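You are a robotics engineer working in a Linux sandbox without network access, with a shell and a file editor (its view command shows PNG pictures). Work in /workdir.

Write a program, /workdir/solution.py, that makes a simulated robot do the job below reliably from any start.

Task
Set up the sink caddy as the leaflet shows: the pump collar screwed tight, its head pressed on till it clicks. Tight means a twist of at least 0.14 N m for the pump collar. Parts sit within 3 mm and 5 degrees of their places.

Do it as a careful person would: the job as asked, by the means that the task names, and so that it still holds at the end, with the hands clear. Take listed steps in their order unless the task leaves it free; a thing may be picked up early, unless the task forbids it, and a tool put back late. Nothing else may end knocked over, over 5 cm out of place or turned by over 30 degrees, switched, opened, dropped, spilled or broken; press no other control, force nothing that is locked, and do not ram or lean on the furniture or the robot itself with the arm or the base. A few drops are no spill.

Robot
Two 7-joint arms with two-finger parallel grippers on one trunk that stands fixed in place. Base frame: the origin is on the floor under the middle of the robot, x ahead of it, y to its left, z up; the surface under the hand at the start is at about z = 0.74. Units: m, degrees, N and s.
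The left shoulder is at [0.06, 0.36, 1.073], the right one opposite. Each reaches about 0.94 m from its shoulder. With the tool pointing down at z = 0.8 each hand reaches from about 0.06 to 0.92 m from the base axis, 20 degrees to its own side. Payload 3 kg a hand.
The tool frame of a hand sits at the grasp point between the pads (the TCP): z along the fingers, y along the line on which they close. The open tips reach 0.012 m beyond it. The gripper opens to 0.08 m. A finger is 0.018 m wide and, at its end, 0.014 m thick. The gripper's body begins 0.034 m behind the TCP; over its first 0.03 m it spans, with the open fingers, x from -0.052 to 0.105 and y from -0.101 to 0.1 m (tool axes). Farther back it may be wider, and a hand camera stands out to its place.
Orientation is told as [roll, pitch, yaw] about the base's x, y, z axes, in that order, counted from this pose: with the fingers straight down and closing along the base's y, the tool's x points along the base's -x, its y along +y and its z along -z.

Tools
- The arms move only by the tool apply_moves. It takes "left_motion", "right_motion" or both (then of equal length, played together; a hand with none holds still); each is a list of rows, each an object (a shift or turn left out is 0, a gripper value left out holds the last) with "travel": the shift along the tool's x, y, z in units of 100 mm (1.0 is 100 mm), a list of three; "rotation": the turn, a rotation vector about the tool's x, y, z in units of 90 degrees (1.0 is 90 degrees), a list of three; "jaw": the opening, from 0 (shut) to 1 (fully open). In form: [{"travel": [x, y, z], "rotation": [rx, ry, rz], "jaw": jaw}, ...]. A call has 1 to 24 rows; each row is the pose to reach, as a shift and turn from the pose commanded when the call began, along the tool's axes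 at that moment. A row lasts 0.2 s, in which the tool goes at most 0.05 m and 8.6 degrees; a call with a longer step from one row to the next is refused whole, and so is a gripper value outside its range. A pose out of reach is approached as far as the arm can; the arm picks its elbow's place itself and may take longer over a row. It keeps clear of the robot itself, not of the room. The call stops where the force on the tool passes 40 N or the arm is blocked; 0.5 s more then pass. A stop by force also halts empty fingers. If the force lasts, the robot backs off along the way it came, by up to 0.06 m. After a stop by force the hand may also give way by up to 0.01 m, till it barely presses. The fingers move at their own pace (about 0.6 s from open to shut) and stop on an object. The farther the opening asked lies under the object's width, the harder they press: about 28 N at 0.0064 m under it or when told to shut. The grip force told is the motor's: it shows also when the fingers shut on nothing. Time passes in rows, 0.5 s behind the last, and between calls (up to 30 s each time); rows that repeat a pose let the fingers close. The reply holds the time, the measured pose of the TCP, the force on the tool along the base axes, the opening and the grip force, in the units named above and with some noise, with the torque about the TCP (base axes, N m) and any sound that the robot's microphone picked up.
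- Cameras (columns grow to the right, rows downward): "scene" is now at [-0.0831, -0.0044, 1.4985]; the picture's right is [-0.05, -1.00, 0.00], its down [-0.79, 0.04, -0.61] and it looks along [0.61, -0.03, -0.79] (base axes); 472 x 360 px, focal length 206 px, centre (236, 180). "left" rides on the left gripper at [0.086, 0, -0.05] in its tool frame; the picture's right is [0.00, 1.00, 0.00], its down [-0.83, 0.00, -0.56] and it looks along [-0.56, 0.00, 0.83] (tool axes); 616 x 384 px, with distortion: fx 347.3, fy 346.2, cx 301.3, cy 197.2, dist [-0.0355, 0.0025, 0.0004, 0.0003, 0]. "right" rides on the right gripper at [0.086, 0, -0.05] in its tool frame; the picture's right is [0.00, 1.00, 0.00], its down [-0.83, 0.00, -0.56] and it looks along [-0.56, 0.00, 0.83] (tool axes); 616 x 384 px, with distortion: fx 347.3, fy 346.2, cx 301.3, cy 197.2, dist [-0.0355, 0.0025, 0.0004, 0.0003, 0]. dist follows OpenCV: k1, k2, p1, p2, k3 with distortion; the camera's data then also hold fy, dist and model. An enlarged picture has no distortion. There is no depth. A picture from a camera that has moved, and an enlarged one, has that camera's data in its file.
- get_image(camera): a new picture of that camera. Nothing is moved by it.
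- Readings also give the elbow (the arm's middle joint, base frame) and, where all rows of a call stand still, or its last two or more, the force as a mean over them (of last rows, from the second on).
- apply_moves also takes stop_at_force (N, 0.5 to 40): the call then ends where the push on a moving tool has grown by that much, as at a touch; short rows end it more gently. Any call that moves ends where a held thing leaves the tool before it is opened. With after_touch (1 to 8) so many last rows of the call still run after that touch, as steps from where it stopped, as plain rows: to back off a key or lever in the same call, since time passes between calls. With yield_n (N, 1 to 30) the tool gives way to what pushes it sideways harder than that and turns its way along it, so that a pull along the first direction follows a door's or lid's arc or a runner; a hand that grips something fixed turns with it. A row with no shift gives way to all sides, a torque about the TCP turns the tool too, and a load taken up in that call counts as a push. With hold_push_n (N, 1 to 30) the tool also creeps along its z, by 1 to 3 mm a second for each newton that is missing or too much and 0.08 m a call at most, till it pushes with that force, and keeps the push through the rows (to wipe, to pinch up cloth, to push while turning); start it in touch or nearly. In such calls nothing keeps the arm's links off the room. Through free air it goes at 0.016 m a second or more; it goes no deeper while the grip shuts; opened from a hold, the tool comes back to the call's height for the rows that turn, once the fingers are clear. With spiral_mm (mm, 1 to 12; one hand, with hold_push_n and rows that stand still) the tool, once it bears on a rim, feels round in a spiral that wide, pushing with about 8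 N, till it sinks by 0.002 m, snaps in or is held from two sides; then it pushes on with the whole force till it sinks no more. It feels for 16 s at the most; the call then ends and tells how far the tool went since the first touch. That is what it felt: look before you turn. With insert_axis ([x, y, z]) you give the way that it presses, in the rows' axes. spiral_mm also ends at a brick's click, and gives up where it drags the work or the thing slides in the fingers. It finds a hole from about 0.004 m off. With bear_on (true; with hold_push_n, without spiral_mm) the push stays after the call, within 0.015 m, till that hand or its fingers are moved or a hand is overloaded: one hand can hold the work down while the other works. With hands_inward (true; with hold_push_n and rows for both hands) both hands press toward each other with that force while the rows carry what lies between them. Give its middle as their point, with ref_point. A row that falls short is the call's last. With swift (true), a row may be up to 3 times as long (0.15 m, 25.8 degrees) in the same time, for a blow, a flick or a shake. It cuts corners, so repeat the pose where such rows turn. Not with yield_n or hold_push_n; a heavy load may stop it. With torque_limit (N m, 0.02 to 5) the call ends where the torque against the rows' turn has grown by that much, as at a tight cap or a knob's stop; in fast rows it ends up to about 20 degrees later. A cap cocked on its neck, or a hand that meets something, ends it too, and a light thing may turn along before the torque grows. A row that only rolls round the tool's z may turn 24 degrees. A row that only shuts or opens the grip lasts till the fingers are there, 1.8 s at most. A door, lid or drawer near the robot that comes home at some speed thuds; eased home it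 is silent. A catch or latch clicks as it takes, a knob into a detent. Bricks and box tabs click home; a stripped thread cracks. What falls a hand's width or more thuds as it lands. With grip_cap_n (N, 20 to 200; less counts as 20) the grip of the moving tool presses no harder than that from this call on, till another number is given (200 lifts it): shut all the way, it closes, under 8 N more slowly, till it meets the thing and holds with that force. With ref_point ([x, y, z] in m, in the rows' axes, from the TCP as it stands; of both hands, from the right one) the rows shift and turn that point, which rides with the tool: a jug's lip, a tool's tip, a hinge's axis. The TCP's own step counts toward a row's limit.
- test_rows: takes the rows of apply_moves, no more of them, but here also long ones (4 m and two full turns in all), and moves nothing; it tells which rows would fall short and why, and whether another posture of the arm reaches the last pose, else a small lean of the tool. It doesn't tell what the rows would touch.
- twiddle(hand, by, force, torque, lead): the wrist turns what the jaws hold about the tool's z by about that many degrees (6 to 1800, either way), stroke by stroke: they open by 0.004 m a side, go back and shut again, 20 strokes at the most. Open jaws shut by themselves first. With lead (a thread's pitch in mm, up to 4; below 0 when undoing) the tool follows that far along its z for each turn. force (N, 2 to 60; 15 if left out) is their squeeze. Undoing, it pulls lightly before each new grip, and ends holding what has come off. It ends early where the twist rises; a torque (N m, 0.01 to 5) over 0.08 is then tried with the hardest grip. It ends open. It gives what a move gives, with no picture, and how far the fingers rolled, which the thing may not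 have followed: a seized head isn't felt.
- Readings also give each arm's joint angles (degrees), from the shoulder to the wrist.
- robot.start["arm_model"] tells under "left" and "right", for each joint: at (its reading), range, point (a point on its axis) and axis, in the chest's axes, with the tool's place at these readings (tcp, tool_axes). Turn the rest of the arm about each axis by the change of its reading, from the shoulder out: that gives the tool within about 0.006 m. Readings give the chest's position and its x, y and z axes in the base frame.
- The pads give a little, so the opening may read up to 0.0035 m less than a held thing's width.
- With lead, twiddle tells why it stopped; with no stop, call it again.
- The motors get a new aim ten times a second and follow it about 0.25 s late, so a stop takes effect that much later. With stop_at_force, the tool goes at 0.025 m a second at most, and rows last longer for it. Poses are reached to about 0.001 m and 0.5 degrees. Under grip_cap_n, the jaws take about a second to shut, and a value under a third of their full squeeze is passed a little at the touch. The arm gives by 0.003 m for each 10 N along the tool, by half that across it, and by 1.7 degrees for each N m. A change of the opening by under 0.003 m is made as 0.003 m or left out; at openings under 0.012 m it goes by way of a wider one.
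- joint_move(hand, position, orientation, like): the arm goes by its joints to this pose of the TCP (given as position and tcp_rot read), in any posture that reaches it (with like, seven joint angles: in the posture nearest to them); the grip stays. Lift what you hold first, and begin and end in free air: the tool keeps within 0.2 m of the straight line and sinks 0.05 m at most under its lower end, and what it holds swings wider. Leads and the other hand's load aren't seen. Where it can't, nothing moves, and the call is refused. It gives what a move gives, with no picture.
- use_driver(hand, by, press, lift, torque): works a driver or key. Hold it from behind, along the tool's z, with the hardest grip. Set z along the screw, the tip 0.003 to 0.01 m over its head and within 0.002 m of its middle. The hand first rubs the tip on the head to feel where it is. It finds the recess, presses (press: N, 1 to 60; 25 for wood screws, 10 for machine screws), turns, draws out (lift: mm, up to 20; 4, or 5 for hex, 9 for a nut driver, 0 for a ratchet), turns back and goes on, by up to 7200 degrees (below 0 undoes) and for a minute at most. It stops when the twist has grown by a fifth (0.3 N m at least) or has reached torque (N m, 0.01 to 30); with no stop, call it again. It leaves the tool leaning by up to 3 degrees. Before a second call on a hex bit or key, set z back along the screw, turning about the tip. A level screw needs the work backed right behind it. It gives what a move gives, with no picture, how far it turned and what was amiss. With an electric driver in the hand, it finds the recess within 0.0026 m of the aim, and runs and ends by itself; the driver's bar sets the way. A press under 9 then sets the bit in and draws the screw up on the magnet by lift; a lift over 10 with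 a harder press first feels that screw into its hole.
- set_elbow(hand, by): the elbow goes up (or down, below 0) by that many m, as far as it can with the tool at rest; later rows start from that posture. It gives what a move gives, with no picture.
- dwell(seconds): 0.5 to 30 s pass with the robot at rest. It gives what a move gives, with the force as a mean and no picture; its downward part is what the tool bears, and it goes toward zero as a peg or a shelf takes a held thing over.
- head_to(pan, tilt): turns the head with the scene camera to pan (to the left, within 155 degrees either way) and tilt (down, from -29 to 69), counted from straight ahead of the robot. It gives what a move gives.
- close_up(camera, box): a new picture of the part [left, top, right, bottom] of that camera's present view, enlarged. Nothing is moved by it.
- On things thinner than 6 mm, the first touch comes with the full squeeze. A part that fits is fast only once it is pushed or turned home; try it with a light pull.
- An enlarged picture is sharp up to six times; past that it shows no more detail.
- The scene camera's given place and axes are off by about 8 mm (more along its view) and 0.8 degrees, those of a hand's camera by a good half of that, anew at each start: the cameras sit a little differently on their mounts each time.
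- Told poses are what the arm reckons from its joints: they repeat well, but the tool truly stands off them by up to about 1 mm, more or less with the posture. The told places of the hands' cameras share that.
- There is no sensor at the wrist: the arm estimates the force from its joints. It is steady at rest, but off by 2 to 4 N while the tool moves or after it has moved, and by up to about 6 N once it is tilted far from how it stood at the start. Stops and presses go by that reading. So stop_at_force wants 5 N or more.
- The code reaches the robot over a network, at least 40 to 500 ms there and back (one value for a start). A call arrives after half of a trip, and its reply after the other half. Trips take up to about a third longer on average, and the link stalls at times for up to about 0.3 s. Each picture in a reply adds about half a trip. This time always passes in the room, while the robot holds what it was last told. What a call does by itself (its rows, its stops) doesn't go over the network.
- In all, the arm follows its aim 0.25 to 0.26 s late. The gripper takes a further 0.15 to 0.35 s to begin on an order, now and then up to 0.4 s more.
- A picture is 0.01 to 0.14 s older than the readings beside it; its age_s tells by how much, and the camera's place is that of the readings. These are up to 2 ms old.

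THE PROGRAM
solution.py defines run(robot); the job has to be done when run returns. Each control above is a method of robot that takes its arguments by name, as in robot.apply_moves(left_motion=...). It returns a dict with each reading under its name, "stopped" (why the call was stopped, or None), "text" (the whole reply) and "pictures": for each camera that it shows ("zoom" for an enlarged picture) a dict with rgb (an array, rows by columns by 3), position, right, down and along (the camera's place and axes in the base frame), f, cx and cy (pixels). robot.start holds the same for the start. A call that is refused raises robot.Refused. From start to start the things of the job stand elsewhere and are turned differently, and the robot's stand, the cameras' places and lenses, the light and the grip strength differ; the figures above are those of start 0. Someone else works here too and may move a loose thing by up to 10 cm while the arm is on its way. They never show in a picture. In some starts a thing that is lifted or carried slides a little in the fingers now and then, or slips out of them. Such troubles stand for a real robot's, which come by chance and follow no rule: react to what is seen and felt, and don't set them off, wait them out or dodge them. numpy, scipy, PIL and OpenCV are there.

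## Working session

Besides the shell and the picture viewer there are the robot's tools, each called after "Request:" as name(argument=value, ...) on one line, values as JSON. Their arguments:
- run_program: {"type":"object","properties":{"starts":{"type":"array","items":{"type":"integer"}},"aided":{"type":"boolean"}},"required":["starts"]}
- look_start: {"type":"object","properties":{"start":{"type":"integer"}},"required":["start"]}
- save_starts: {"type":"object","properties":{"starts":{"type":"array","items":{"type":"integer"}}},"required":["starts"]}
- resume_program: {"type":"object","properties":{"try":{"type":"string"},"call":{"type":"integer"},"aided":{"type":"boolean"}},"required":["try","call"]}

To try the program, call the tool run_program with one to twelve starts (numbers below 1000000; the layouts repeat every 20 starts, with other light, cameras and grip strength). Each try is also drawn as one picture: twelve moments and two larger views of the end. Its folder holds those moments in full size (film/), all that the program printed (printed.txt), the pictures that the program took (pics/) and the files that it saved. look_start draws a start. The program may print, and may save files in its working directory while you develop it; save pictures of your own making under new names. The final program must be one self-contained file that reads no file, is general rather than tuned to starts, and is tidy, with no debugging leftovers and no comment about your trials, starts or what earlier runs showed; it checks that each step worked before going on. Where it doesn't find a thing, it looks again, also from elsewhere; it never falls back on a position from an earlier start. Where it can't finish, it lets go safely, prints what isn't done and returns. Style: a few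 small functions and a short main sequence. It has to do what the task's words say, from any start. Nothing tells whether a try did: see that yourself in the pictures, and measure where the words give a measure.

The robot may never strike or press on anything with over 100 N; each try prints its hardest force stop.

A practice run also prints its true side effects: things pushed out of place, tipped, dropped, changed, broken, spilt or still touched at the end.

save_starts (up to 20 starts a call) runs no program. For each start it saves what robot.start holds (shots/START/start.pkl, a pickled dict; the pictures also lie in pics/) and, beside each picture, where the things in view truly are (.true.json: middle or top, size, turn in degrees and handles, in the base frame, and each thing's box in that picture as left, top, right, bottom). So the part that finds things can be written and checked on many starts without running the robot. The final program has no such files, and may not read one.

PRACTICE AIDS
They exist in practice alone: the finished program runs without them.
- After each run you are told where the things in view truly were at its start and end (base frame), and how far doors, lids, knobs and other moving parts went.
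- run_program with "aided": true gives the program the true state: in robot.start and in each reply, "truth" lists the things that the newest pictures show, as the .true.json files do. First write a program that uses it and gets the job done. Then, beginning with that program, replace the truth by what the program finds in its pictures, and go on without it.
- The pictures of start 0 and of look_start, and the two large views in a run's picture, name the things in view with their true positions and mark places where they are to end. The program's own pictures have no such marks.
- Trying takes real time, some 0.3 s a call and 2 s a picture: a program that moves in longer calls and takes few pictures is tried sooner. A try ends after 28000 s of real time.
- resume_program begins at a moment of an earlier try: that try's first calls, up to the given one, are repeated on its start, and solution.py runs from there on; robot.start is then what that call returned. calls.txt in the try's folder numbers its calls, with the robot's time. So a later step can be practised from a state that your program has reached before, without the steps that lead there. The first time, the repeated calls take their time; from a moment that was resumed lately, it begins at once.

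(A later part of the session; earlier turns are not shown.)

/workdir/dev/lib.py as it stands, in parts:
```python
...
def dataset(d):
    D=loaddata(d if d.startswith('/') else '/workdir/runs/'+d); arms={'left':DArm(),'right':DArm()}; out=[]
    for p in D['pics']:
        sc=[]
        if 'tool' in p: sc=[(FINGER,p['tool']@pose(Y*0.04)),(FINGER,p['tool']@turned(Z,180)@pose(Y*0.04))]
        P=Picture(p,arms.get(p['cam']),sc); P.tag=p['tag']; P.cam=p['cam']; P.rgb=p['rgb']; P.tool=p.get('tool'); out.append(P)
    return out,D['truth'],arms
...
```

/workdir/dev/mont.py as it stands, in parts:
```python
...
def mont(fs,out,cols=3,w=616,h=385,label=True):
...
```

```bash
cd /workdir && cat src/c_vision.py src/d_arms.py
```

```text
# ------------------------------------------------------------------ pictures

class Picture:
    """A picture with its camera, and the solids (shape, pose) of the robot that may hide something in it."""

    def __init__(self, data, arm=None, screens=()):
        self.told, self.arm, self.screens = frame(data["position"], data["along"], data["down"]), arm, list(screens)
        self.focal = np.array([data["f"], data.get("fy", data["f"])])
        self.centre = np.array([data["cx"], data["cy"]]) - 0.5
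        self.bend = data.get("dist", np.zeros(5))
        self.size = np.array(data["rgb"].shape[1::-1])
        self.log = np.log(data["rgb"].astype(np.float32) + 15)
        self.drift, self.memo = np.eye(4), {}

    @property
    def camera(self):
        return self.drift @ self.told @ (self.arm.mount if self.arm else np.eye(4))

    def pixels(self, points):
        seen = carry(inv(self.camera).astype(np.float32), points.reshape(-1, 3).astype(np.float32))
        flat = seen[:, :2] / np.maximum(seen[:, 2:], 1e-3)
        square = np.minimum(flat[:, :1] ** 2 + flat[:, 1:] ** 2, 4)
        flat = flat * (1 + self.bend[0] * square + self.bend[1] * square ** 2)
        return (flat * self.focal + self.centre).astype(np.float32).reshape(points.shape[:-1] + (2,))

    def shows(self, points, border=3):
        pixels = self.pixels(points)
        return ((pixels > border) & (pixels < self.size - 1 - border)).all(-1)

    def pixel_size(self, point):
        return max(carry(inv(self.camera), point)[0, 2], 0.03) / self.focal[0]

    def blurred(self, sigma):
        sigma = 0.7 * 1.5 ** max(0, round(np.log(sigma / 0.7) / np.log(1.5)))
        if sigma not in self.memo:
            self.memo[sigma] = cv2.GaussianBlur(self.log, (0, 0), sigma)
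        return self.memo[sigma]

    def hidden(self, points, others=()):
        eye, out = self.camera[:3, 3], ~self.shows(points)
        for shape, T in self.screens + list(others):
            if shape.in_line(carry(inv(T), points), carry(inv(T), eye)[0]):
                out |= shape.blocks(carry(inv(T), points), carry(inv(T), eye)[0], -0.0008)
        return out


def sample(layer, pixels):
    rows = pixels.reshape(-1, pixels.shape[-2], 2)
    return np.concatenate([cv2.remap(layer, rows[k:k + 30000], None, cv2.INTER_LINEAR, borderMode=cv2.BORDER_REPLICATE)
                           for k in range(0, len(rows), 30000)]).reshape(pixels.shape[:-1] + (-1,))


# ------------------------------------------------------------------ fitting a model's outline to the edges in pictures

def match_edges(picture, shape, T, reach, others):
    """For the outline's points: their places, the directions across, the offsets to the best edge and its strength."""
    eye = picture.camera[:3, 3]
    points, tangents = shape.outline(carry(inv(T), eye)[0])
    points, tangents = carry(T, points), tangents @ T[:3, :3].T
    seen = ~picture.hidden(points, others)
    if seen.sum() < 8:
        return np.zeros((0, 3)), np.zeros((0, 3)), np.zeros(0), np.zeros(0)
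    points, tangents = points[seen], tangents[seen]
    pixel = picture.pixel_size(points.mean(0))
    step, across = max(reach / 8, 0.6 * pixel, 0.00012), unit(np.cross(tangents, points - eye))
    offsets = np.arange(-int(reach / step) - 3, int(reach / step) + 4) * step
    strips = points[:, None, None] + offsets[:, None] * across[:, None, None] \
        + np.array([-2.5, 0, 2.5])[:, None, None] * step * tangents[:, None, None]
    strips = sample(picture.blurred(0.7 * step / pixel), picture.pixels(strips))
    slopes = strips[:, :, 2:] - strips[:, :, :-2]
    slopes = np.concatenate([slopes, 2 * (slopes - slopes.mean(-1, keepdims=True))], -1)
    sharp = np.maximum(norm(slopes.mean(1), axis=-1) - 0.7 * norm(slopes.std(1), axis=-1), 0)
    left, middle, right, offsets = sharp[:, :-2], sharp[:, 1:-1], sharp[:, 2:], offsets[2:-2]
    strength = middle ** 2 / (middle ** 2 + 0.09 ** 2) * ((middle >= left) & (middle >= right))
    best = np.arange(len(points)), (strength * np.exp(-0.7 * (offsets / offsets[-1]) ** 2)).argmax(1)
    fraction = 0.5 * (right - left)[best] / np.maximum((2 * middle - left - right)[best], 1e-6)
    return points, across, offsets[best[1]] + np.clip(fraction, -0.5, 0.5) * step, strength[best]


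LOOSE = (0.02, 0.02, 0.02, 20, 20, 20)
LEVEL = (0.02, 0.02, 0.0005, 0.1, 0.1, 20)


def fit(shape, T, pictures, others=(), reach=0.005, give=LOOSE, axes=np.eye(4), calibrate=()):
    """Move the model from T till its outline lies on the edges; returns the pose and how much of the outline does.

    give is how far it may shift along and turn about the given axes; the cameras of the arms in calibrate may move too.
    """
    spread = np.r_[give, np.tile((0.01, 0.01, 0.01, 1, 1, 1), len(calibrate))] * np.tile(np.repeat((1, np.pi / 180), 3), 1 + len(calibrate))
    total, finest = np.zeros(len(spread)), 0.0007
    for reach in np.r_[reach, np.geomspace(reach, finest, 2 + int(2 * np.log2(reach / finest)))]:
        pivot = pose(carry(T, shape.middle)[0]) @ axes @ pose(-inv(axes)[:3, :3] @ axes[:3, 3])
        rows, offsets, strengths = [], [], []
        for picture in pictures:
            points, across, offset, strength = match_edges(picture, shape, T, reach, others)
            rows.append(np.hstack([levers(pivot, points, across)] + [
                levers(picture.camera, points, -across * (arm is picture.arm)) for arm in calibrate]))
            offsets.append(offset), strengths.append(strength)
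        rows, offsets, strengths = np.vstack(rows), np.concatenate(offsets), np.concatenate(strengths)
        if len(offsets) < 20:
            return T, 0.0
        step = np.zeros(len(spread))
        for scale in reach * np.array([0.7, 0.5, 0.35, 0.3]):
            weighted = rows.T * strengths / (1 + ((offsets - rows @ step) / scale) ** 2) ** 2 / (25 * scale ** 2)
            step = np.linalg.solve(weighted @ rows + np.diag(spread ** -2), weighted @ offsets - total / spread ** 2)
        total += step
        moves = pose(step.reshape(-1, 6)[:, :3], np.degrees(step.reshape(-1, 6)[:, 3:]))
        T = pivot @ moves[0] @ inv(pivot) @ T
        for arm, move in zip(calibrate, moves[1:]):
            arm.mount = arm.mount @ move
    return T, float(np.mean(strengths * np.exp(-((offsets - rows @ step) / 0.0008) ** 2)))


def levers(axes, points, directions):
    """How far points move along the directions for each shift along and turn about the axes."""
    directions = directions @ axes[:3, :3]
    return np.c_[directions, np.cross(carry(inv(axes), points), directions)]


# ------------------------------------------------------------------ the arms

DOWN = turned(Y, 180)
CAMERA = frame((0.086, 0, -0.05), (-0.5616, 0, 0.8274), (-0.8274, 0, -0.5616))


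def hand_points(width, step=0.008):
    finger = FINGER.surface(step / 2) + Y * width / 2
    return np.r_[PALM.surface(step), finger, finger * (1, -1, 1)].astype(np.float32)


class Arm:
    """Kinematics, bulk and plain moves of one arm."""

    def __init__(self, link, side):
        model, chest = link.now["arm_model"][side], np.array(link.now["chest position"])
        self.link, self.side, self.zero = link, side, np.array(model["at"])
        self.low, self.high = np.array(model["range"]).T + [[6], [-6]]
        self.high[5] = 130
        self.pivots, self.axes = np.array(model["point"]) + chest, unit(np.array(model["axis"]))
        self.tool = frame(model["tcp"] + chest, model["tool_axes"][2], model["tool_axes"][1])
        self.balls = self.bulk()
        self.mount = np.eye(4)      # how the camera truly sits, from its told place
        self.load = None            # name of what the hand holds, and its pose in the tool's frame

    def bulk(self):
        """Balls that cover the links: the link's number, the middle and the radius."""
        (shoulder, _, upper, elbow, wrist, _, flange), axes = self.pivots, self.axes
        back = axes[4] * np.sign(axes[4] @ (elbow - wrist))
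        balls = [(2, shoulder + s * (upper - shoulder), 0.072) for s in (0.35, 0.6, 0.85)]
        balls += [(2, elbow + s * axes[3], 0.066) for s in (-0.05, 0, 0.05)]
        balls += [(4, wrist + s * back, 0.064) for s in (0.36, 0.3, 0.24, 0.18, 0.12)]
        balls += [(4, wrist + s * back + side * axes[5], 0.056) for s in (0, 0.07) for side in (-0.07, 0, 0.07)]
        balls += [(5, flange - s * self.tool[:3, 2], 0.057) for s in (0.06, 0.1, 0.14)]
        return [np.array(column) for column in zip(*balls)]

    joints = property(lambda self: np.array(self.link.now[self.side + "_joint angles"]))
    width = property(lambda self: self.link.now[self.side + "_gripper_width"])
    force = property(lambda self: np.array(self.link.now[self.side + "_force"]))

    @property
    def pose(self):
        T = pose(self.link.now[self.side + "_position"])
        T[:3, :3] = Rotation.from_euler("xyz", self.link.now[self.side + "_tcp_rot"], degrees=True).as_matrix()
        return T @ DOWN

    def links(self, joints):
        steps = pose(self.pivots, (np.atleast_2d(joints) - self.zero)[..., None] * self.axes) @ pose(-self.pivots)
        for k in range(1, 7):
            steps[:, k] = steps[:, k - 1] @ steps[:, k]
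        return steps

    def tool_at(self, joints):
        return self.links(joints)[:, 6] @ self.tool

    def balls_at(self, joints):
        link, middles, radii = self.balls
        return carry(self.links(joints)[:, link], middles[:, None])[:, :, 0], radii

    def solve(self, goals, joints, rounds=30):
        """Postures near the given ones that bring the tool to the goals, and whether they do."""
        joints = np.array(np.broadcast_to(joints, goals.shape[:-2] + (7,)), float).reshape(-1, 7)
        for _ in range(rounds):
            links = self.links(joints)
            tool = links[:, 6] @ self.tool
            axes = (links[..., :3, :3] @ self.axes[..., None])[..., 0]
            levers = tool[:, None, :3, 3] - carry(links, self.pivots[:, None])[:, :, 0]
            J = np.concatenate([np.cross(axes, levers), 0.3 * axes], 2)
            error = np.c_[goals[..., :3, 3] - tool[:, :3, 3], 0.3 * np.radians(turn_of(goals @ inv(tool)))]
            if np.abs(error).max() < 1e-4:
                break
            step = np.degrees(J @ np.linalg.solve(J.swapaxes(1, 2) @ J + 2e-4 * np.eye(6), error[..., None]))[..., 0]
            joints = np.clip(joints + step / np.maximum(1, np.abs(step).max(1, keepdims=True) / 25), self.low, self.high)
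        return joints, norm(error, axis=1) < 1e-3

    def move(self, goal, speed=0.15, **options):
        """Go straight to the goal; tells why the arm was stopped, or None."""
        distance, angle = gap(self.pose, goal)
        count = int(max(distance / speed / 0.2, angle / 7)) + 1
        steps = between(np.eye(4), inv(self.pose) @ goal, np.arange(1, count + 1) / count)[:24]
        rows = [dict(travel=list(10 * T[:3, 3]), rotation=list(turn_of(T) / 90)) for T in steps]
        stopped = self.rows(rows, **options)
        return stopped if stopped or count <= 24 else self.move(goal, speed, **options)

    def rows(self, rows, **options):
        return self.link.call("apply_moves", **{self.side + "_motion": rows}, **options)["stopped"]

    def grip(self, width):
        self.rows([dict(jaw=float(np.clip(width / 0.08, 0, 1)))])

    def swing(self, joints, goal=None):
        """Go by the joints to this posture, in stretches short enough for the robot to accept."""
        start = self.joints
        tools = self.tool_at(np.linspace(start, joints, 9))
        chord = np.linspace(tools[0, :3, 3], tools[-1, :3, 3], 9)
        if norm(tools[:, :3, 3] - chord, axis=1).max() > 0.08 or tools[:, 2, 3].min() < chord[:, 2].min() - 0.03:
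            self.swing((start + joints) / 2)
            return self.swing(joints, goal)
        goal = tools[-1] if goal is None else goal
        angles = Rotation.from_matrix((goal @ DOWN)[:3, :3]).as_euler("xyz", degrees=True)
        stopped = self.link.call("joint_move", hand=self.side, position=list(goal[:3, 3]), orientation=list(angles),
                                 like=list(joints))["stopped"]
        if stopped:
            raise Trouble(f"the {self.side} arm was stopped: {stopped}")


class Link:
    """The robot with its newest readings."""

    def __init__(self, robot):
        self.robot, self.now = robot, dict(robot.start)

    def call(self, name, **arguments):
        try:
            reply = getattr(self.robot, name)(**arguments)
        except self.robot.Refused as why:
            raise Trouble(f"{name} was refused: {why}")
        self.now.update(reply)
        return reply


# ------------------------------------------------------------------ the room and paths through it

class World:
    """What stands where."""
    FAR = 0.06

    def __init__(self, robot):
        self.link = Link(robot)
        self.arms = [Arm(self.link, side) for side in ("left", "right")]
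        self.poses = {"mast": np.eye(4)}
        self.wall = 0.54

    def other(self, arm):
        return self.arms[arm is self.arms[0]]

    def distance(self, points, skip=(), far=FAR):
        """How far points are from the table, the side wall and the things that stand about; at most far."""
        flat = points.reshape(-1, 3)
        out = np.minimum(np.minimum(flat[:, 2] - TABLE_Z, self.wall - flat[:, 1]), far)
        low, high = flat.min(0) - far, flat.max(0) + far
        for name, T in self.poses.items():
            shape = SHAPES[name]
            middle, half = carry(T, shape.middle)[0], np.abs(T[:3, :3]) @ (shape.high - shape.low) / 2
            if name not in skip and (middle + half > low).all() and (middle - half < high).all():
                near = np.flatnonzero(np.abs(flat[:, 2] - middle[2]) < half[2] + far)
                near = near[(np.abs(flat[near, :2] - middle[:2]) < half[:2] + far).all(1)]
                out[near] = np.minimum(out[near], shape.distance(carry(inv(T), flat[near])))
        return out.reshape(points.shape[:-1])

    def room_for_arm(self, arm, joints):
        """Clearance of the arm's links from the room, and of the links and the hand from the other arm."""
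        middles, radii = arm.balls_at(joints)
        room = (self.distance(middles, far=0.12) - radii).min(1)
        (mine, my_radii), (theirs, their_radii) = with_hand(arm, joints), with_hand(self.other(arm), self.other(arm).joints)
        apart = norm(mine[:, :, None] - theirs[0], axis=-1) - my_radii[:, None] - their_radii
        return np.minimum(room, apart.min((1, 2)))

    def room_for(self, arm, joints):
        """Clearance of the whole arm with what it holds."""
        points = hand_points(arm.width, 0.016)
        if arm.load:
            points = np.r_[points, carry(arm.load[1], SHAPES[arm.load[0]].surface(0.008))]
        return np.minimum(self.room_for_arm(arm, joints), self.distance(carry(arm.tool_at(joints), points)).min(1))

    def free_way(self, arm, a, b, margin=0.02):
        """Whether the arm can swing from a to b; close to its ends the way may be as tight as they are."""
        count = int(np.abs(b - a).max() / 2.5) + 3
        room = self.room_for(arm, np.linspace(a, b, count))
        from_a = np.linspace(0, np.abs(b - a).max(), count) * 0.0004
        return (room >= np.minimum(margin, np.minimum(room[0] + from_a, room[-1] + from_a[::-1]) - 0.002)).all()

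    def route(self, arm, goal):
        """Postures by which the arm can swing to the goal posture, or None."""
        start = arm.joints
        if self.free_way(arm, start, goal):
            return [goal]
        lifted = [arm.solve(pose(np.outer((0.06, 0.12, 0.2), (-0.2, 0, 1))) @ arm.tool_at(q), q)[0] for q in (start, goal)]
        vias = (start + goal) / 2 + RANDOM.normal(size=(60, 7)) * np.linspace(5, 35, 60)[:, None]
        vias = np.clip(np.r_[lifted[0], lifted[1], vias], arm.low, arm.high)
        vias = vias[self.room_for(arm, vias) > 0.03]
        firsts = [start] + [q for q in lifted[0] if self.free_way(arm, start, q)][-1:]
        lasts = [goal] + [q for q in lifted[1] if self.free_way(arm, q, goal)][-1:]
        if self.free_way(arm, firsts[-1], lasts[-1]):
            return firsts[1:] + lasts[::-1]
        for via in vias[:25]:
            first = next((k for k, q in enumerate(firsts) if self.free_way(arm, q, via)), None)
            last = None if first is None else next((k for k, q in enumerate(lasts) if self.free_way(arm, via, q)), None)
            if last is not None:
                return firsts[1:first + 1] + [via] + lasts[last::-1]
        return None

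    def postures(self, arm, goals):
        """For each goal the best posture that reaches it clear of the room, and its cost (inf if there is none)."""
        goals = goals.reshape(-1, 4, 4)
        inward = 1 if arm.side == "left" else 0
        seeds = np.array([arm.joints] + [(a, 10, b, 110, c, 60, d) for a, b, c in ((0, 0, 0), (30, -20, 50), (-20, 30, -50))
                                         for d in (-130, 30)])
        goals = np.repeat(goals, len(seeds), 0)
        joints, reached = arm.solve(goals, np.tile(seeds, (len(goals) // len(seeds), 1)))
        room = np.full(len(goals), -1.0)
        if reached.any():
            room[reached] = self.room_for_arm(arm, joints[reached])
        slack = np.minimum(joints - arm.low, arm.high - joints)
        cost = (np.maximum(0, 20 - slack) ** 2).sum(1) / 400 + np.maximum(0, 45 - joints[:, 3]) / 20 \
            + np.maximum(0, 0.045 - room) * 40 + np.abs(joints[:, [0, 2, 4]]).sum(1) / 300 + norm(joints - arm.joints, axis=1) / 600
        cost = np.where(room > 0.012, cost, np.inf).reshape(-1, len(seeds))
        return joints.reshape(-1, len(seeds), 7)[np.arange(len(cost)), cost.argmin(1)], cost.min(1)

    def go(self, arm, goals, costs=0.0):
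        """Swing to the cheapest of the goals to which there is a way, and tell which that is."""
        goals = goals.reshape(-1, 4, 4)
        joints, cost = self.postures(arm, goals)
        cost = cost + costs
        for k in np.argsort(cost)[:min(6, np.isfinite(cost).sum())]:
            if self.follow(arm, joints[k], goals[k]):
                return k
        raise Trouble(f"no way for the {arm.side} arm")

    def follow(self, arm, joints, goal=None):
        route = self.route(arm, joints)
        for q in route or ():
            arm.swing(q, goal if q is route[-1] else None)
        return bool(route)


def with_hand(arm, joints):
    """The arm's balls and a few more that cover its hand."""
    middles, radii = arm.balls_at(joints)
    hand = carry(arm.tool_at(joints), np.array([(0, -0.06, -0.075), (0, 0.06, -0.075), (0, 0, -0.01), (0.08, 0, -0.065)]))
    return np.concatenate([middles, hand], 1), np.r_[radii, 0.068, 0.068, 0.06, 0.035]
```

```bash
cd /workdir && cat dev/lib.py dev/tune.py dev/models0.py dev/collect2.py dev/util.py dev/fake.py
```

```text
import sys,glob,os,pickle,time
for _f in sorted(glob.glob('/workdir/src/[a-y]_*.py')): exec(compile(open(_f).read(),_f,'exec'))
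from util import loaddata, save, truth
from mont import mont
np.set_printoptions(precision=4,suppress=True,linewidth=160)
class DArm:
    def __init__(s): s.mount=np.eye(4)
def dataset(d):
    D=loaddata(d if d.startswith('/') else '/workdir/runs/'+d); arms={'left':DArm(),'right':DArm()}; out=[]
    for p in D['pics']:
        sc=[]
        if 'tool' in p: sc=[(FINGER,p['tool']@pose(Y*0.04)),(FINGER,p['tool']@turned(Z,180)@pose(Y*0.04))]
        P=Picture(p,arms.get(p['cam']),sc); P.tag=p['tag']; P.cam=p['cam']; P.rgb=p['rgb']; P.tool=p.get('tool'); out.append(P)
    return out,D['truth'],arms
def tpose(t,z=None):
    c=list(t['centre']); c[2]=t['foot_top_z'][0] if z is None else z
    return pose(c,(0,0,t['yaw']))
def draw(P,items,scale=1,others=()):
    im=cv2.resize(P.rgb,None,fx=scale,fy=scale,interpolation=cv2.INTER_CUBIC)
    for shape,T in items:
        pts,_=shape.outline(carry(inv(T),P.camera[:3,3])[0]); pts=carry(T,pts)
        pts=pts[~P.hidden(pts,others)]
        for u in (P.pixels(pts)+0.5)*scale-0.5: cv2.circle(im,tuple(int(round(x*8)) for x in u),6,(0,255,0),-1,cv2.LINE_AA,3)
    return im[:,:,::-1]
def plane(P,T,x0,x1,y0,y1,res,grid=10):
    """picture resampled on the xy plane of T, mm units, y up"""
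    xs,ys=np.meshgrid(np.arange(x0,x1,res),np.arange(y1,y0,-res))
    im=sample(P.rgb,P.pixels(carry(T,np.stack([xs,ys,0*xs],-1).reshape(-1,3)/1000).reshape(xs.shape+(3,)))).copy()
    o=im.copy()
    for x in np.arange(np.ceil(x0/grid)*grid,x1,grid):
        u=int(round((x-x0)/res)); cv2.line(o,(u,0),(u,9999),(0,255,255),1); cv2.putText(im,'%g'%x,(u+1,10),0,0.35,(0,255,0),1); cv2.putText(o,'%g'%x,(u+1,10),0,0.35,(0,255,0),1)
    for y in np.arange(np.ceil(y0/grid)*grid,y1,grid):
        v=int(round((y1-y)/res)); cv2.line(o,(0,v),(9999,v),(0,255,255),1); cv2.putText(im,'%g'%y,(1,v-1),0,0.35,(0,255,0),1); cv2.putText(o,'%g'%y,(1,v-1),0,0.35,(0,255,0),1)
    return cv2.addWeighted(im,0.7,o,0.3,0)[:,:,::-1]
LONG=dict(caddy='sink caddy',rail='cloth rail',grid='drip grid',scourer='pink scourer',cup='brush cup',brush='palm brush',bottle='amber bottle',collar='pump collar',head='pump head',board='caddy parts board',leaflet='caddy leaflet')
def calibrated(d):
    Ps,tr,arms=dataset(d); S=[P for P in Ps if P.tag=='sink caddy']
    T,s=fit(SHAPES['caddy'],tpose(tr['sink caddy']),S,reach=0.012,give=LEVEL,calibrate=list(arms.values()))
    return Ps,tr,T
def pics(Ps,n): return [P for P in Ps if P.tag==LONG[n]]
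def facing(P,c,axis):
    """plane through c that holds axis (as x) and faces the camera"""
    v=P.camera[:3,3]-c; axis=unit(np.array(axis,float)); n=unit(v-axis*(v@axis)); return frame(c,n,np.cross(n,axis))
from lib import *
def quality(shape,items,sig=0.0004,reach=0.0012):
    tot=0;n=0
    for T,Ps,others in items:
        for P in Ps:
            _,_,o,s=match_edges(P,shape,T,reach,others); tot+=(s*np.exp(-(o/sig)**2)).sum(); n+=len(o)
    return tot/max(n,1)
def tune(make,p,items,keys=None,steps=(1,0.5,0.25,0.1),give=LOOSE,sig=0.0004):
    p=dict(p)
    for st in steps:
        sh=make(**p)
        for it in items: it[0]=fit(sh,it[0],it[1],it[2],reach=max(0.0012,st*0.002),give=give)[0]
        sg=max(sig,st*0.0008); rc=max(0.0012,st*0.002)
        best=quality(sh,items,sg,rc)
        for k in keys or p:
            for d in (st,-st):
                moved=False
                while True:
                    q=dict(p); q[k]=round(p[k]+d,3); v=quality(make(**q),items,sg,rc)
                    if v>best+1e-5: best,p,moved=v,q,True
                    else: break
                if moved: break
        print(st,round(best,3),p,flush=True)
    return p
from tune import *
def bottle(w=25,h=85,b=4,nr=12,top=99,mr=8.5): return Shape([box((-w,-w,0),(w,w,h),'amber',b),rod(h-1,top,nr,'amber')],[rod(h-5,top,mr)])
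def collar(r=16.5,h=18,r1=6.5,h1=29,r2=4,h2=40.2,wr=7.1,w1=-10.3,w2=-18,tr=3.1,tip=-70.8,ir=13.5):
    return Shape([rod(0,h,r,'black'),rod(h,h1,r1,'black'),rod(h1,h2,r2,'black'),rod(w1,1,wr,'white'),rod(w2,w1,tr,'white',end_radius=wr),rod(tip,w2,tr,'white')])
def head(r=12.5,h=22,c=1.5,cz=1.5,sw=4.2,sl=42.5,z0=13,z1=20,b=1.5): return Shape([rod(0,h-cz,r,'chrome'),rod(h-cz,h,r,'steel',end_radius=r-c),box((-sw,-sl,z0),(sw,-10,z1),'steel',b)])
def grid(w=19,l=44,h=42,t=3,bt=6,sw=12,sh=2.5,sp=12): return Shape([box((-w,-l,0),(w,l,bt),'white'),box((-w,-l,0),(w,-l+t,h),'white'),box((-w,l-t,0),(w,l,h),'white')],[box((-sw,k*sp-sh,0),(sw,k*sp+sh,bt)) for k in np.arange(6)-2.5])
def cup(r=27,h=38,ri=24,f=5): return Shape([rod(0,h,r,'white')],[rod(f,h,ri)])
def brush(r0=20,r1=19,z1=24,rd=21,z2=32,ra=11,zb=48,rb=15,zc=64,rc=16,rt=9,top=76):
    return Shape([rod(0,z1,r0,'bristle',end_radius=r1),rod(z1,z2,rd,'wood'),rod(z2,zb,ra,'wood',end_radius=rb),rod(zb,zc,rb,'wood',end_radius=rc),rod(zc,top,rc,'wood',end_radius=rt)])
def scourer(w=15,l=34,h=90,s=7.5,b=3,b2=2): return Shape([box((-w,-l,0),(s,l,h),'pink',b),box((s,-l,0),(w,l,h),'maroon',b2)])
def rail(x=90,r=4,h=136,c=20):
    bend=[(x-c+c*np.cos(a),0,h-c+c*np.sin(a)) for a in np.radians([0,30,60,90])]
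    path=[(x,0,0)]+bend; path+= [(-a,b,z) for a,b,z in path[::-1]]
    return Shape([rod(a,b,r,'steel') for a,b in zip(path,path[1:])])
def board(l=200,w=90,h=12,tx=70,ty=35,tr=12,th=98,ti=8.5,bx=-80,by=70,bw=12,bh=30):
    return Shape([box((-l,-w,0),(l,w,h),'walnut',1),rod((tx,ty,h),(tx,ty,th),tr,'wood')]+[box((bx+s-bw,by-bw,h),(bx+s+bw,by+bw,bh),'wood') for s in(-90,90)],[rod((tx,ty,30),(tx,ty,th),ti)])
def leaflet(w=210,d=96.5,h=265,t=2):
    s=np.hypot(d,h); a=np.degrees(np.arctan2(d,h))
    return Shape([box((-w,0,0),(w,t,s),'paper',at=turned(Z,k)@pose((0,-d/1000,0),(-a,0,0))) for k in (0,180)])
MAKE=dict(bottle=bottle,collar=collar,head=head,grid=grid,cup=cup,brush=brush,scourer=scourer,rail=rail,board=board,leaflet=leaflet)
def start_pose(n,t,Ps,shape,pp):
    c=np.array(t['centre']); 
    if n=='rail': return pose((c[0],c[1],t['foot_top_z'][0]),(0,0,t['yaw']-90))
    R=turned(Z,t['yaw'])
    if t['tilt']<3: return pose(c)@R@pose(-shape.middle)
    if t['tilt']>60: cands=every(turned(Z,np.arange(0,360,10.)),turned(X,90))
    else: cands=np.array([turned(np.array([np.cos(a),np.sin(a),0]),t['tilt'])@R for a in np.radians(np.arange(0,360,30))])
    cands=pose(c)@cands@pose(-shape.middle)
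    return max(cands,key=lambda T: quality(shape,[(T,pp,())],0.003,0.005))
def items_for(n,shape,sets):
    out=[]
    for Ps,tr,C in sets:
        if LONG[n] not in tr: continue
        pp=pics(Ps,n) if n not in('board','leaflet') else [P for P in Ps if P.tag=='wide' and P.cam!='scene']
        if n=='board': pp+=pics(Ps,'rail')
        if not pp: continue
        T=start_pose(n,tr[LONG[n]],Ps,shape,pp); T1,s=fit(shape,T,pp,reach=0.004)
        print(n,len(pp),'score %.2f'%s,'moved',np.round(gap(T@pose(shape.middle),T1@pose(shape.middle)),4),'lean %.1f'%lean(T1),'z %.4f'%T1[2,3]); out.append([T1,pp,()])
    return out
if __name__=='__main__':
    sets=[calibrated(f'008_start{i}') for i in (10,0,13)]
    ims=[]
    for n,mk in MAKE.items():
        sh=mk(); it=items_for(n,sh,sets)
        T,pp,_=it[0]; ims.append(draw(pp[1 if n in('board','leaflet') else -1 if n!='collar' else 0],[(sh,T)]))
    Ps=sets[2][0]; sh=brush(); T,pp,_=items_for('brush',sh,sets[1:2])[0]; ims+=[draw(P,[(sh,T)]) for P in pp[:2]]
    mont(ims,'m.png',3)

import pickle, time
def run(robot):
    w=World(robot); L,R=w.arms; w.poses['unknown']=np.eye(4)
    truth={t['name']:t for t in robot.start['truth']}
    log=[]
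    def snap(cam,tag,box=None):
        r=w.link.call('close_up',camera=cam,box=box) if box else w.link.call('get_image',camera=cam)
        p=dict(r['pictures']['zoom' if box else cam]); p['tag']=tag; p['cam']=cam
        if cam!='scene': p['tool']=w.arms[cam=='right'].pose
        p['rgb']=cv2.imencode('.png',p['rgb'])[1]
        for t in r.get('truth',[]): truth[t['name']]=t
        log.append(p); return p
    def zoom(cam,p,point,rad,tag):
        q=np.array([p['right'],p['down'],p['along']])@(np.array(point)-p['position'])
        u,v=p['f']*q[0]/q[2]+p['cx'],p['f']*q[1]/q[2]+p['cy']; s=max(32,p['f']*rad/q[2])
        if q[2]>0 and max(s,120)<u<616-max(s,120) and s*.7<v<340-s*.5 or tag=='sink caddy' and rad==0.11:
            snap(cam,tag,[max(0,int(u-s*1.6)),max(0,int(v-s)),min(616,int(u+s*1.6)),min(384,int(v+s))])
    def view(arm,eye,at,rolls):
        d=np.array(at)-eye
        goals=frame(eye,d,-X if abs(unit(d)[2])>0.5 else Z)@turned(Z,np.array(rolls,float))@inv(CAMERA)
        t=time.time(); k=w.go(arm,goals); pass
        return snap(arm.side,'wide')
    c=np.array(truth['sink caddy']['centre'])
    def parts(arm,p):
        for n,t in list(truth.items()):
            if n not in('caddy leaflet','caddy parts board','sink caddy'): zoom(arm.side,p,t['centre'],max(t['size'])*0.55+0.008,n)
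    b=np.array(truth['caddy parts board']['centre']); b[2]=0.74; w.wall=b[1]+0.39
    view(R,np.array([0.55,-0.22,1.22]),[0.58,-0.22,0.74],[180,0])
    view(L,np.array([0.55,0.25,1.22]),[0.58,0.25,0.74],[180,0])
    def calib(arm,s):
        for off,rolls in [([-0.15,0.08*s,0.28],[180]),([0,0.17*s,0.3],[-90*s]),([0,0,0.36],[0])]:
            try: zoom(arm.side,view(arm,c+off,c,rolls),c,0.11,'sink caddy')
            except Trouble as e: print(e,off)
    calib(R,-1)
    for dx,dy in [(0.07,-0.33),(-0.12,-0.3)]: parts(R,view(R,b+[dx,dy,0.42],b+[0,dy,0],[0,180]))
    view(R,np.array([0.35,-0.5,1.25]),[0.6,-0.4,0.74],[180])
    for dx,dy in [(0.07,0.14),(-0.12,0.12),(-0.12,-0.1),(0.07,-0.08)]: parts(L,view(L,b+[dx,dy,0.42],b+[0,dy,0],[0,180]))
    calib(L,1)
    pickle.dump(dict(pics=log,truth=truth),open('data.pkl','wb'))
import numpy as np, cv2, json, glob, pickle, os
def loadpic(f):
    d=json.load(open(f[:-4]+'.json')); d={k:(np.array(v) if isinstance(v,list) else v) for k,v in d.items()}
    d['rgb']=cv2.imread(f)[:,:,::-1].copy(); d['file']=f; return d
def proj(c,P):
    Q=(np.asarray(P,float)-c['position'])@np.array([c['right'],c['down'],c['along']]).T
    x,y=Q[...,0]/Q[...,2],Q[...,1]/Q[...,2]
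    if 'dist' in c:
        k1,k2,p1,p2,k3=c['dist']; r=x*x+y*y; g=1+k1*r+k2*r*r+k3*r**3
        x,y=x*g+2*p1*x*y+p2*(r+2*x*x),y*g+p1*(r+2*y*y)+2*p2*x*y
    return np.stack([c['f']*x+c['cx'],c.get('fy',c['f'])*y+c['cy']],-1)
def ortho(c,z,x0,x1,y0,y1,res):
    X,Y=np.meshgrid(np.arange(x1,x0,-res),np.arange(y1,y0,-res),indexing='ij')
    uv=proj(c,np.stack([X,Y,X*0+z],-1)).astype(np.float32)
    return cv2.remap(c['rgb'],uv[...,0]-0.5,uv[...,1]-0.5,cv2.INTER_LINEAR)
def truth(i):
    d={}
    for c in ['scene','left','right']:
        for t in json.load(open(f'/workdir/shots/{i%20}/pics/000_{c}.true.json'))['things']: d[t['name']]=t
    return d
def save(f,rgb): cv2.imwrite(f,np.ascontiguousarray(rgb[:,:,::-1]))
def loaddata(d):
    D=pickle.load(open(d+'/data.pkl','rb'))
    for p in D['pics']: p['rgb']=cv2.imdecode(p['rgb'],1)
    return D
import pickle, numpy as np
class Fake:
    class Refused(Exception): pass
    def __init__(s,i): s.start=pickle.load(open(f'/workdir/shots/{i}/start.pkl','rb'))
```

```bash
cd /workdir/dev && cat > t5.py <<'E'
from lib import *
ims=[]
for i in (1,2,3,4,5,6,7,8,9,11,12,14):
    Ps,tr,arms=dataset(f'009_start{i}')
    W=[P for P in Ps if P.tag=='wide']
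    ims.append(W[1].rgb[:,:,::-1])
mont(ims,'m.png',3)
E
python3 t5.py; cat mont.py; ls ../runs
```

```text
import cv2,sys,numpy as np,glob,os
def mont(fs,out,cols=3,w=616,h=385,label=True):
    ims=[]
    for f in fs:
        im=cv2.imread(f) if isinstance(f,str) else f
        s=min(w/im.shape[1],h/im.shape[0])
        im=cv2.resize(im,(int(im.shape[1]*s),int(im.shape[0]*s)),interpolation=cv2.INTER_AREA if s<1 else cv2.INTER_CUBIC)
        o=np.zeros((h,w,3),np.uint8); o[:im.shape[0],:im.shape[1]]=im
        if label and isinstance(f,str): cv2.putText(o,os.path.basename(f)[:-4],(4,14),0,0.5,(0,255,255),1)
        ims.append(o)
    while len(ims)%cols: ims.append(ims[0]*0)
    cv2.imwrite(out,np.vstack([np.hstack(ims[i:i+cols]) for i in range(0,len(ims),cols)]))
if __name__=='__main__':
    out=sys.argv[1]; cols=int(sys.argv[2]); w=int(sys.argv[3])
    mont(sys.argv[4:],out,cols,w,int(w*385/616))
002_start1
003_start0
004_start0
005_start0
006_start0
006_start14
006_start9
007_start10
008_start0
008_start10
008_start13
009_start1
009_start11
009_start12
009_start14
009_start2
009_start3
009_start4
009_start5
009_start6
009_start7
009_start8
009_start9
```

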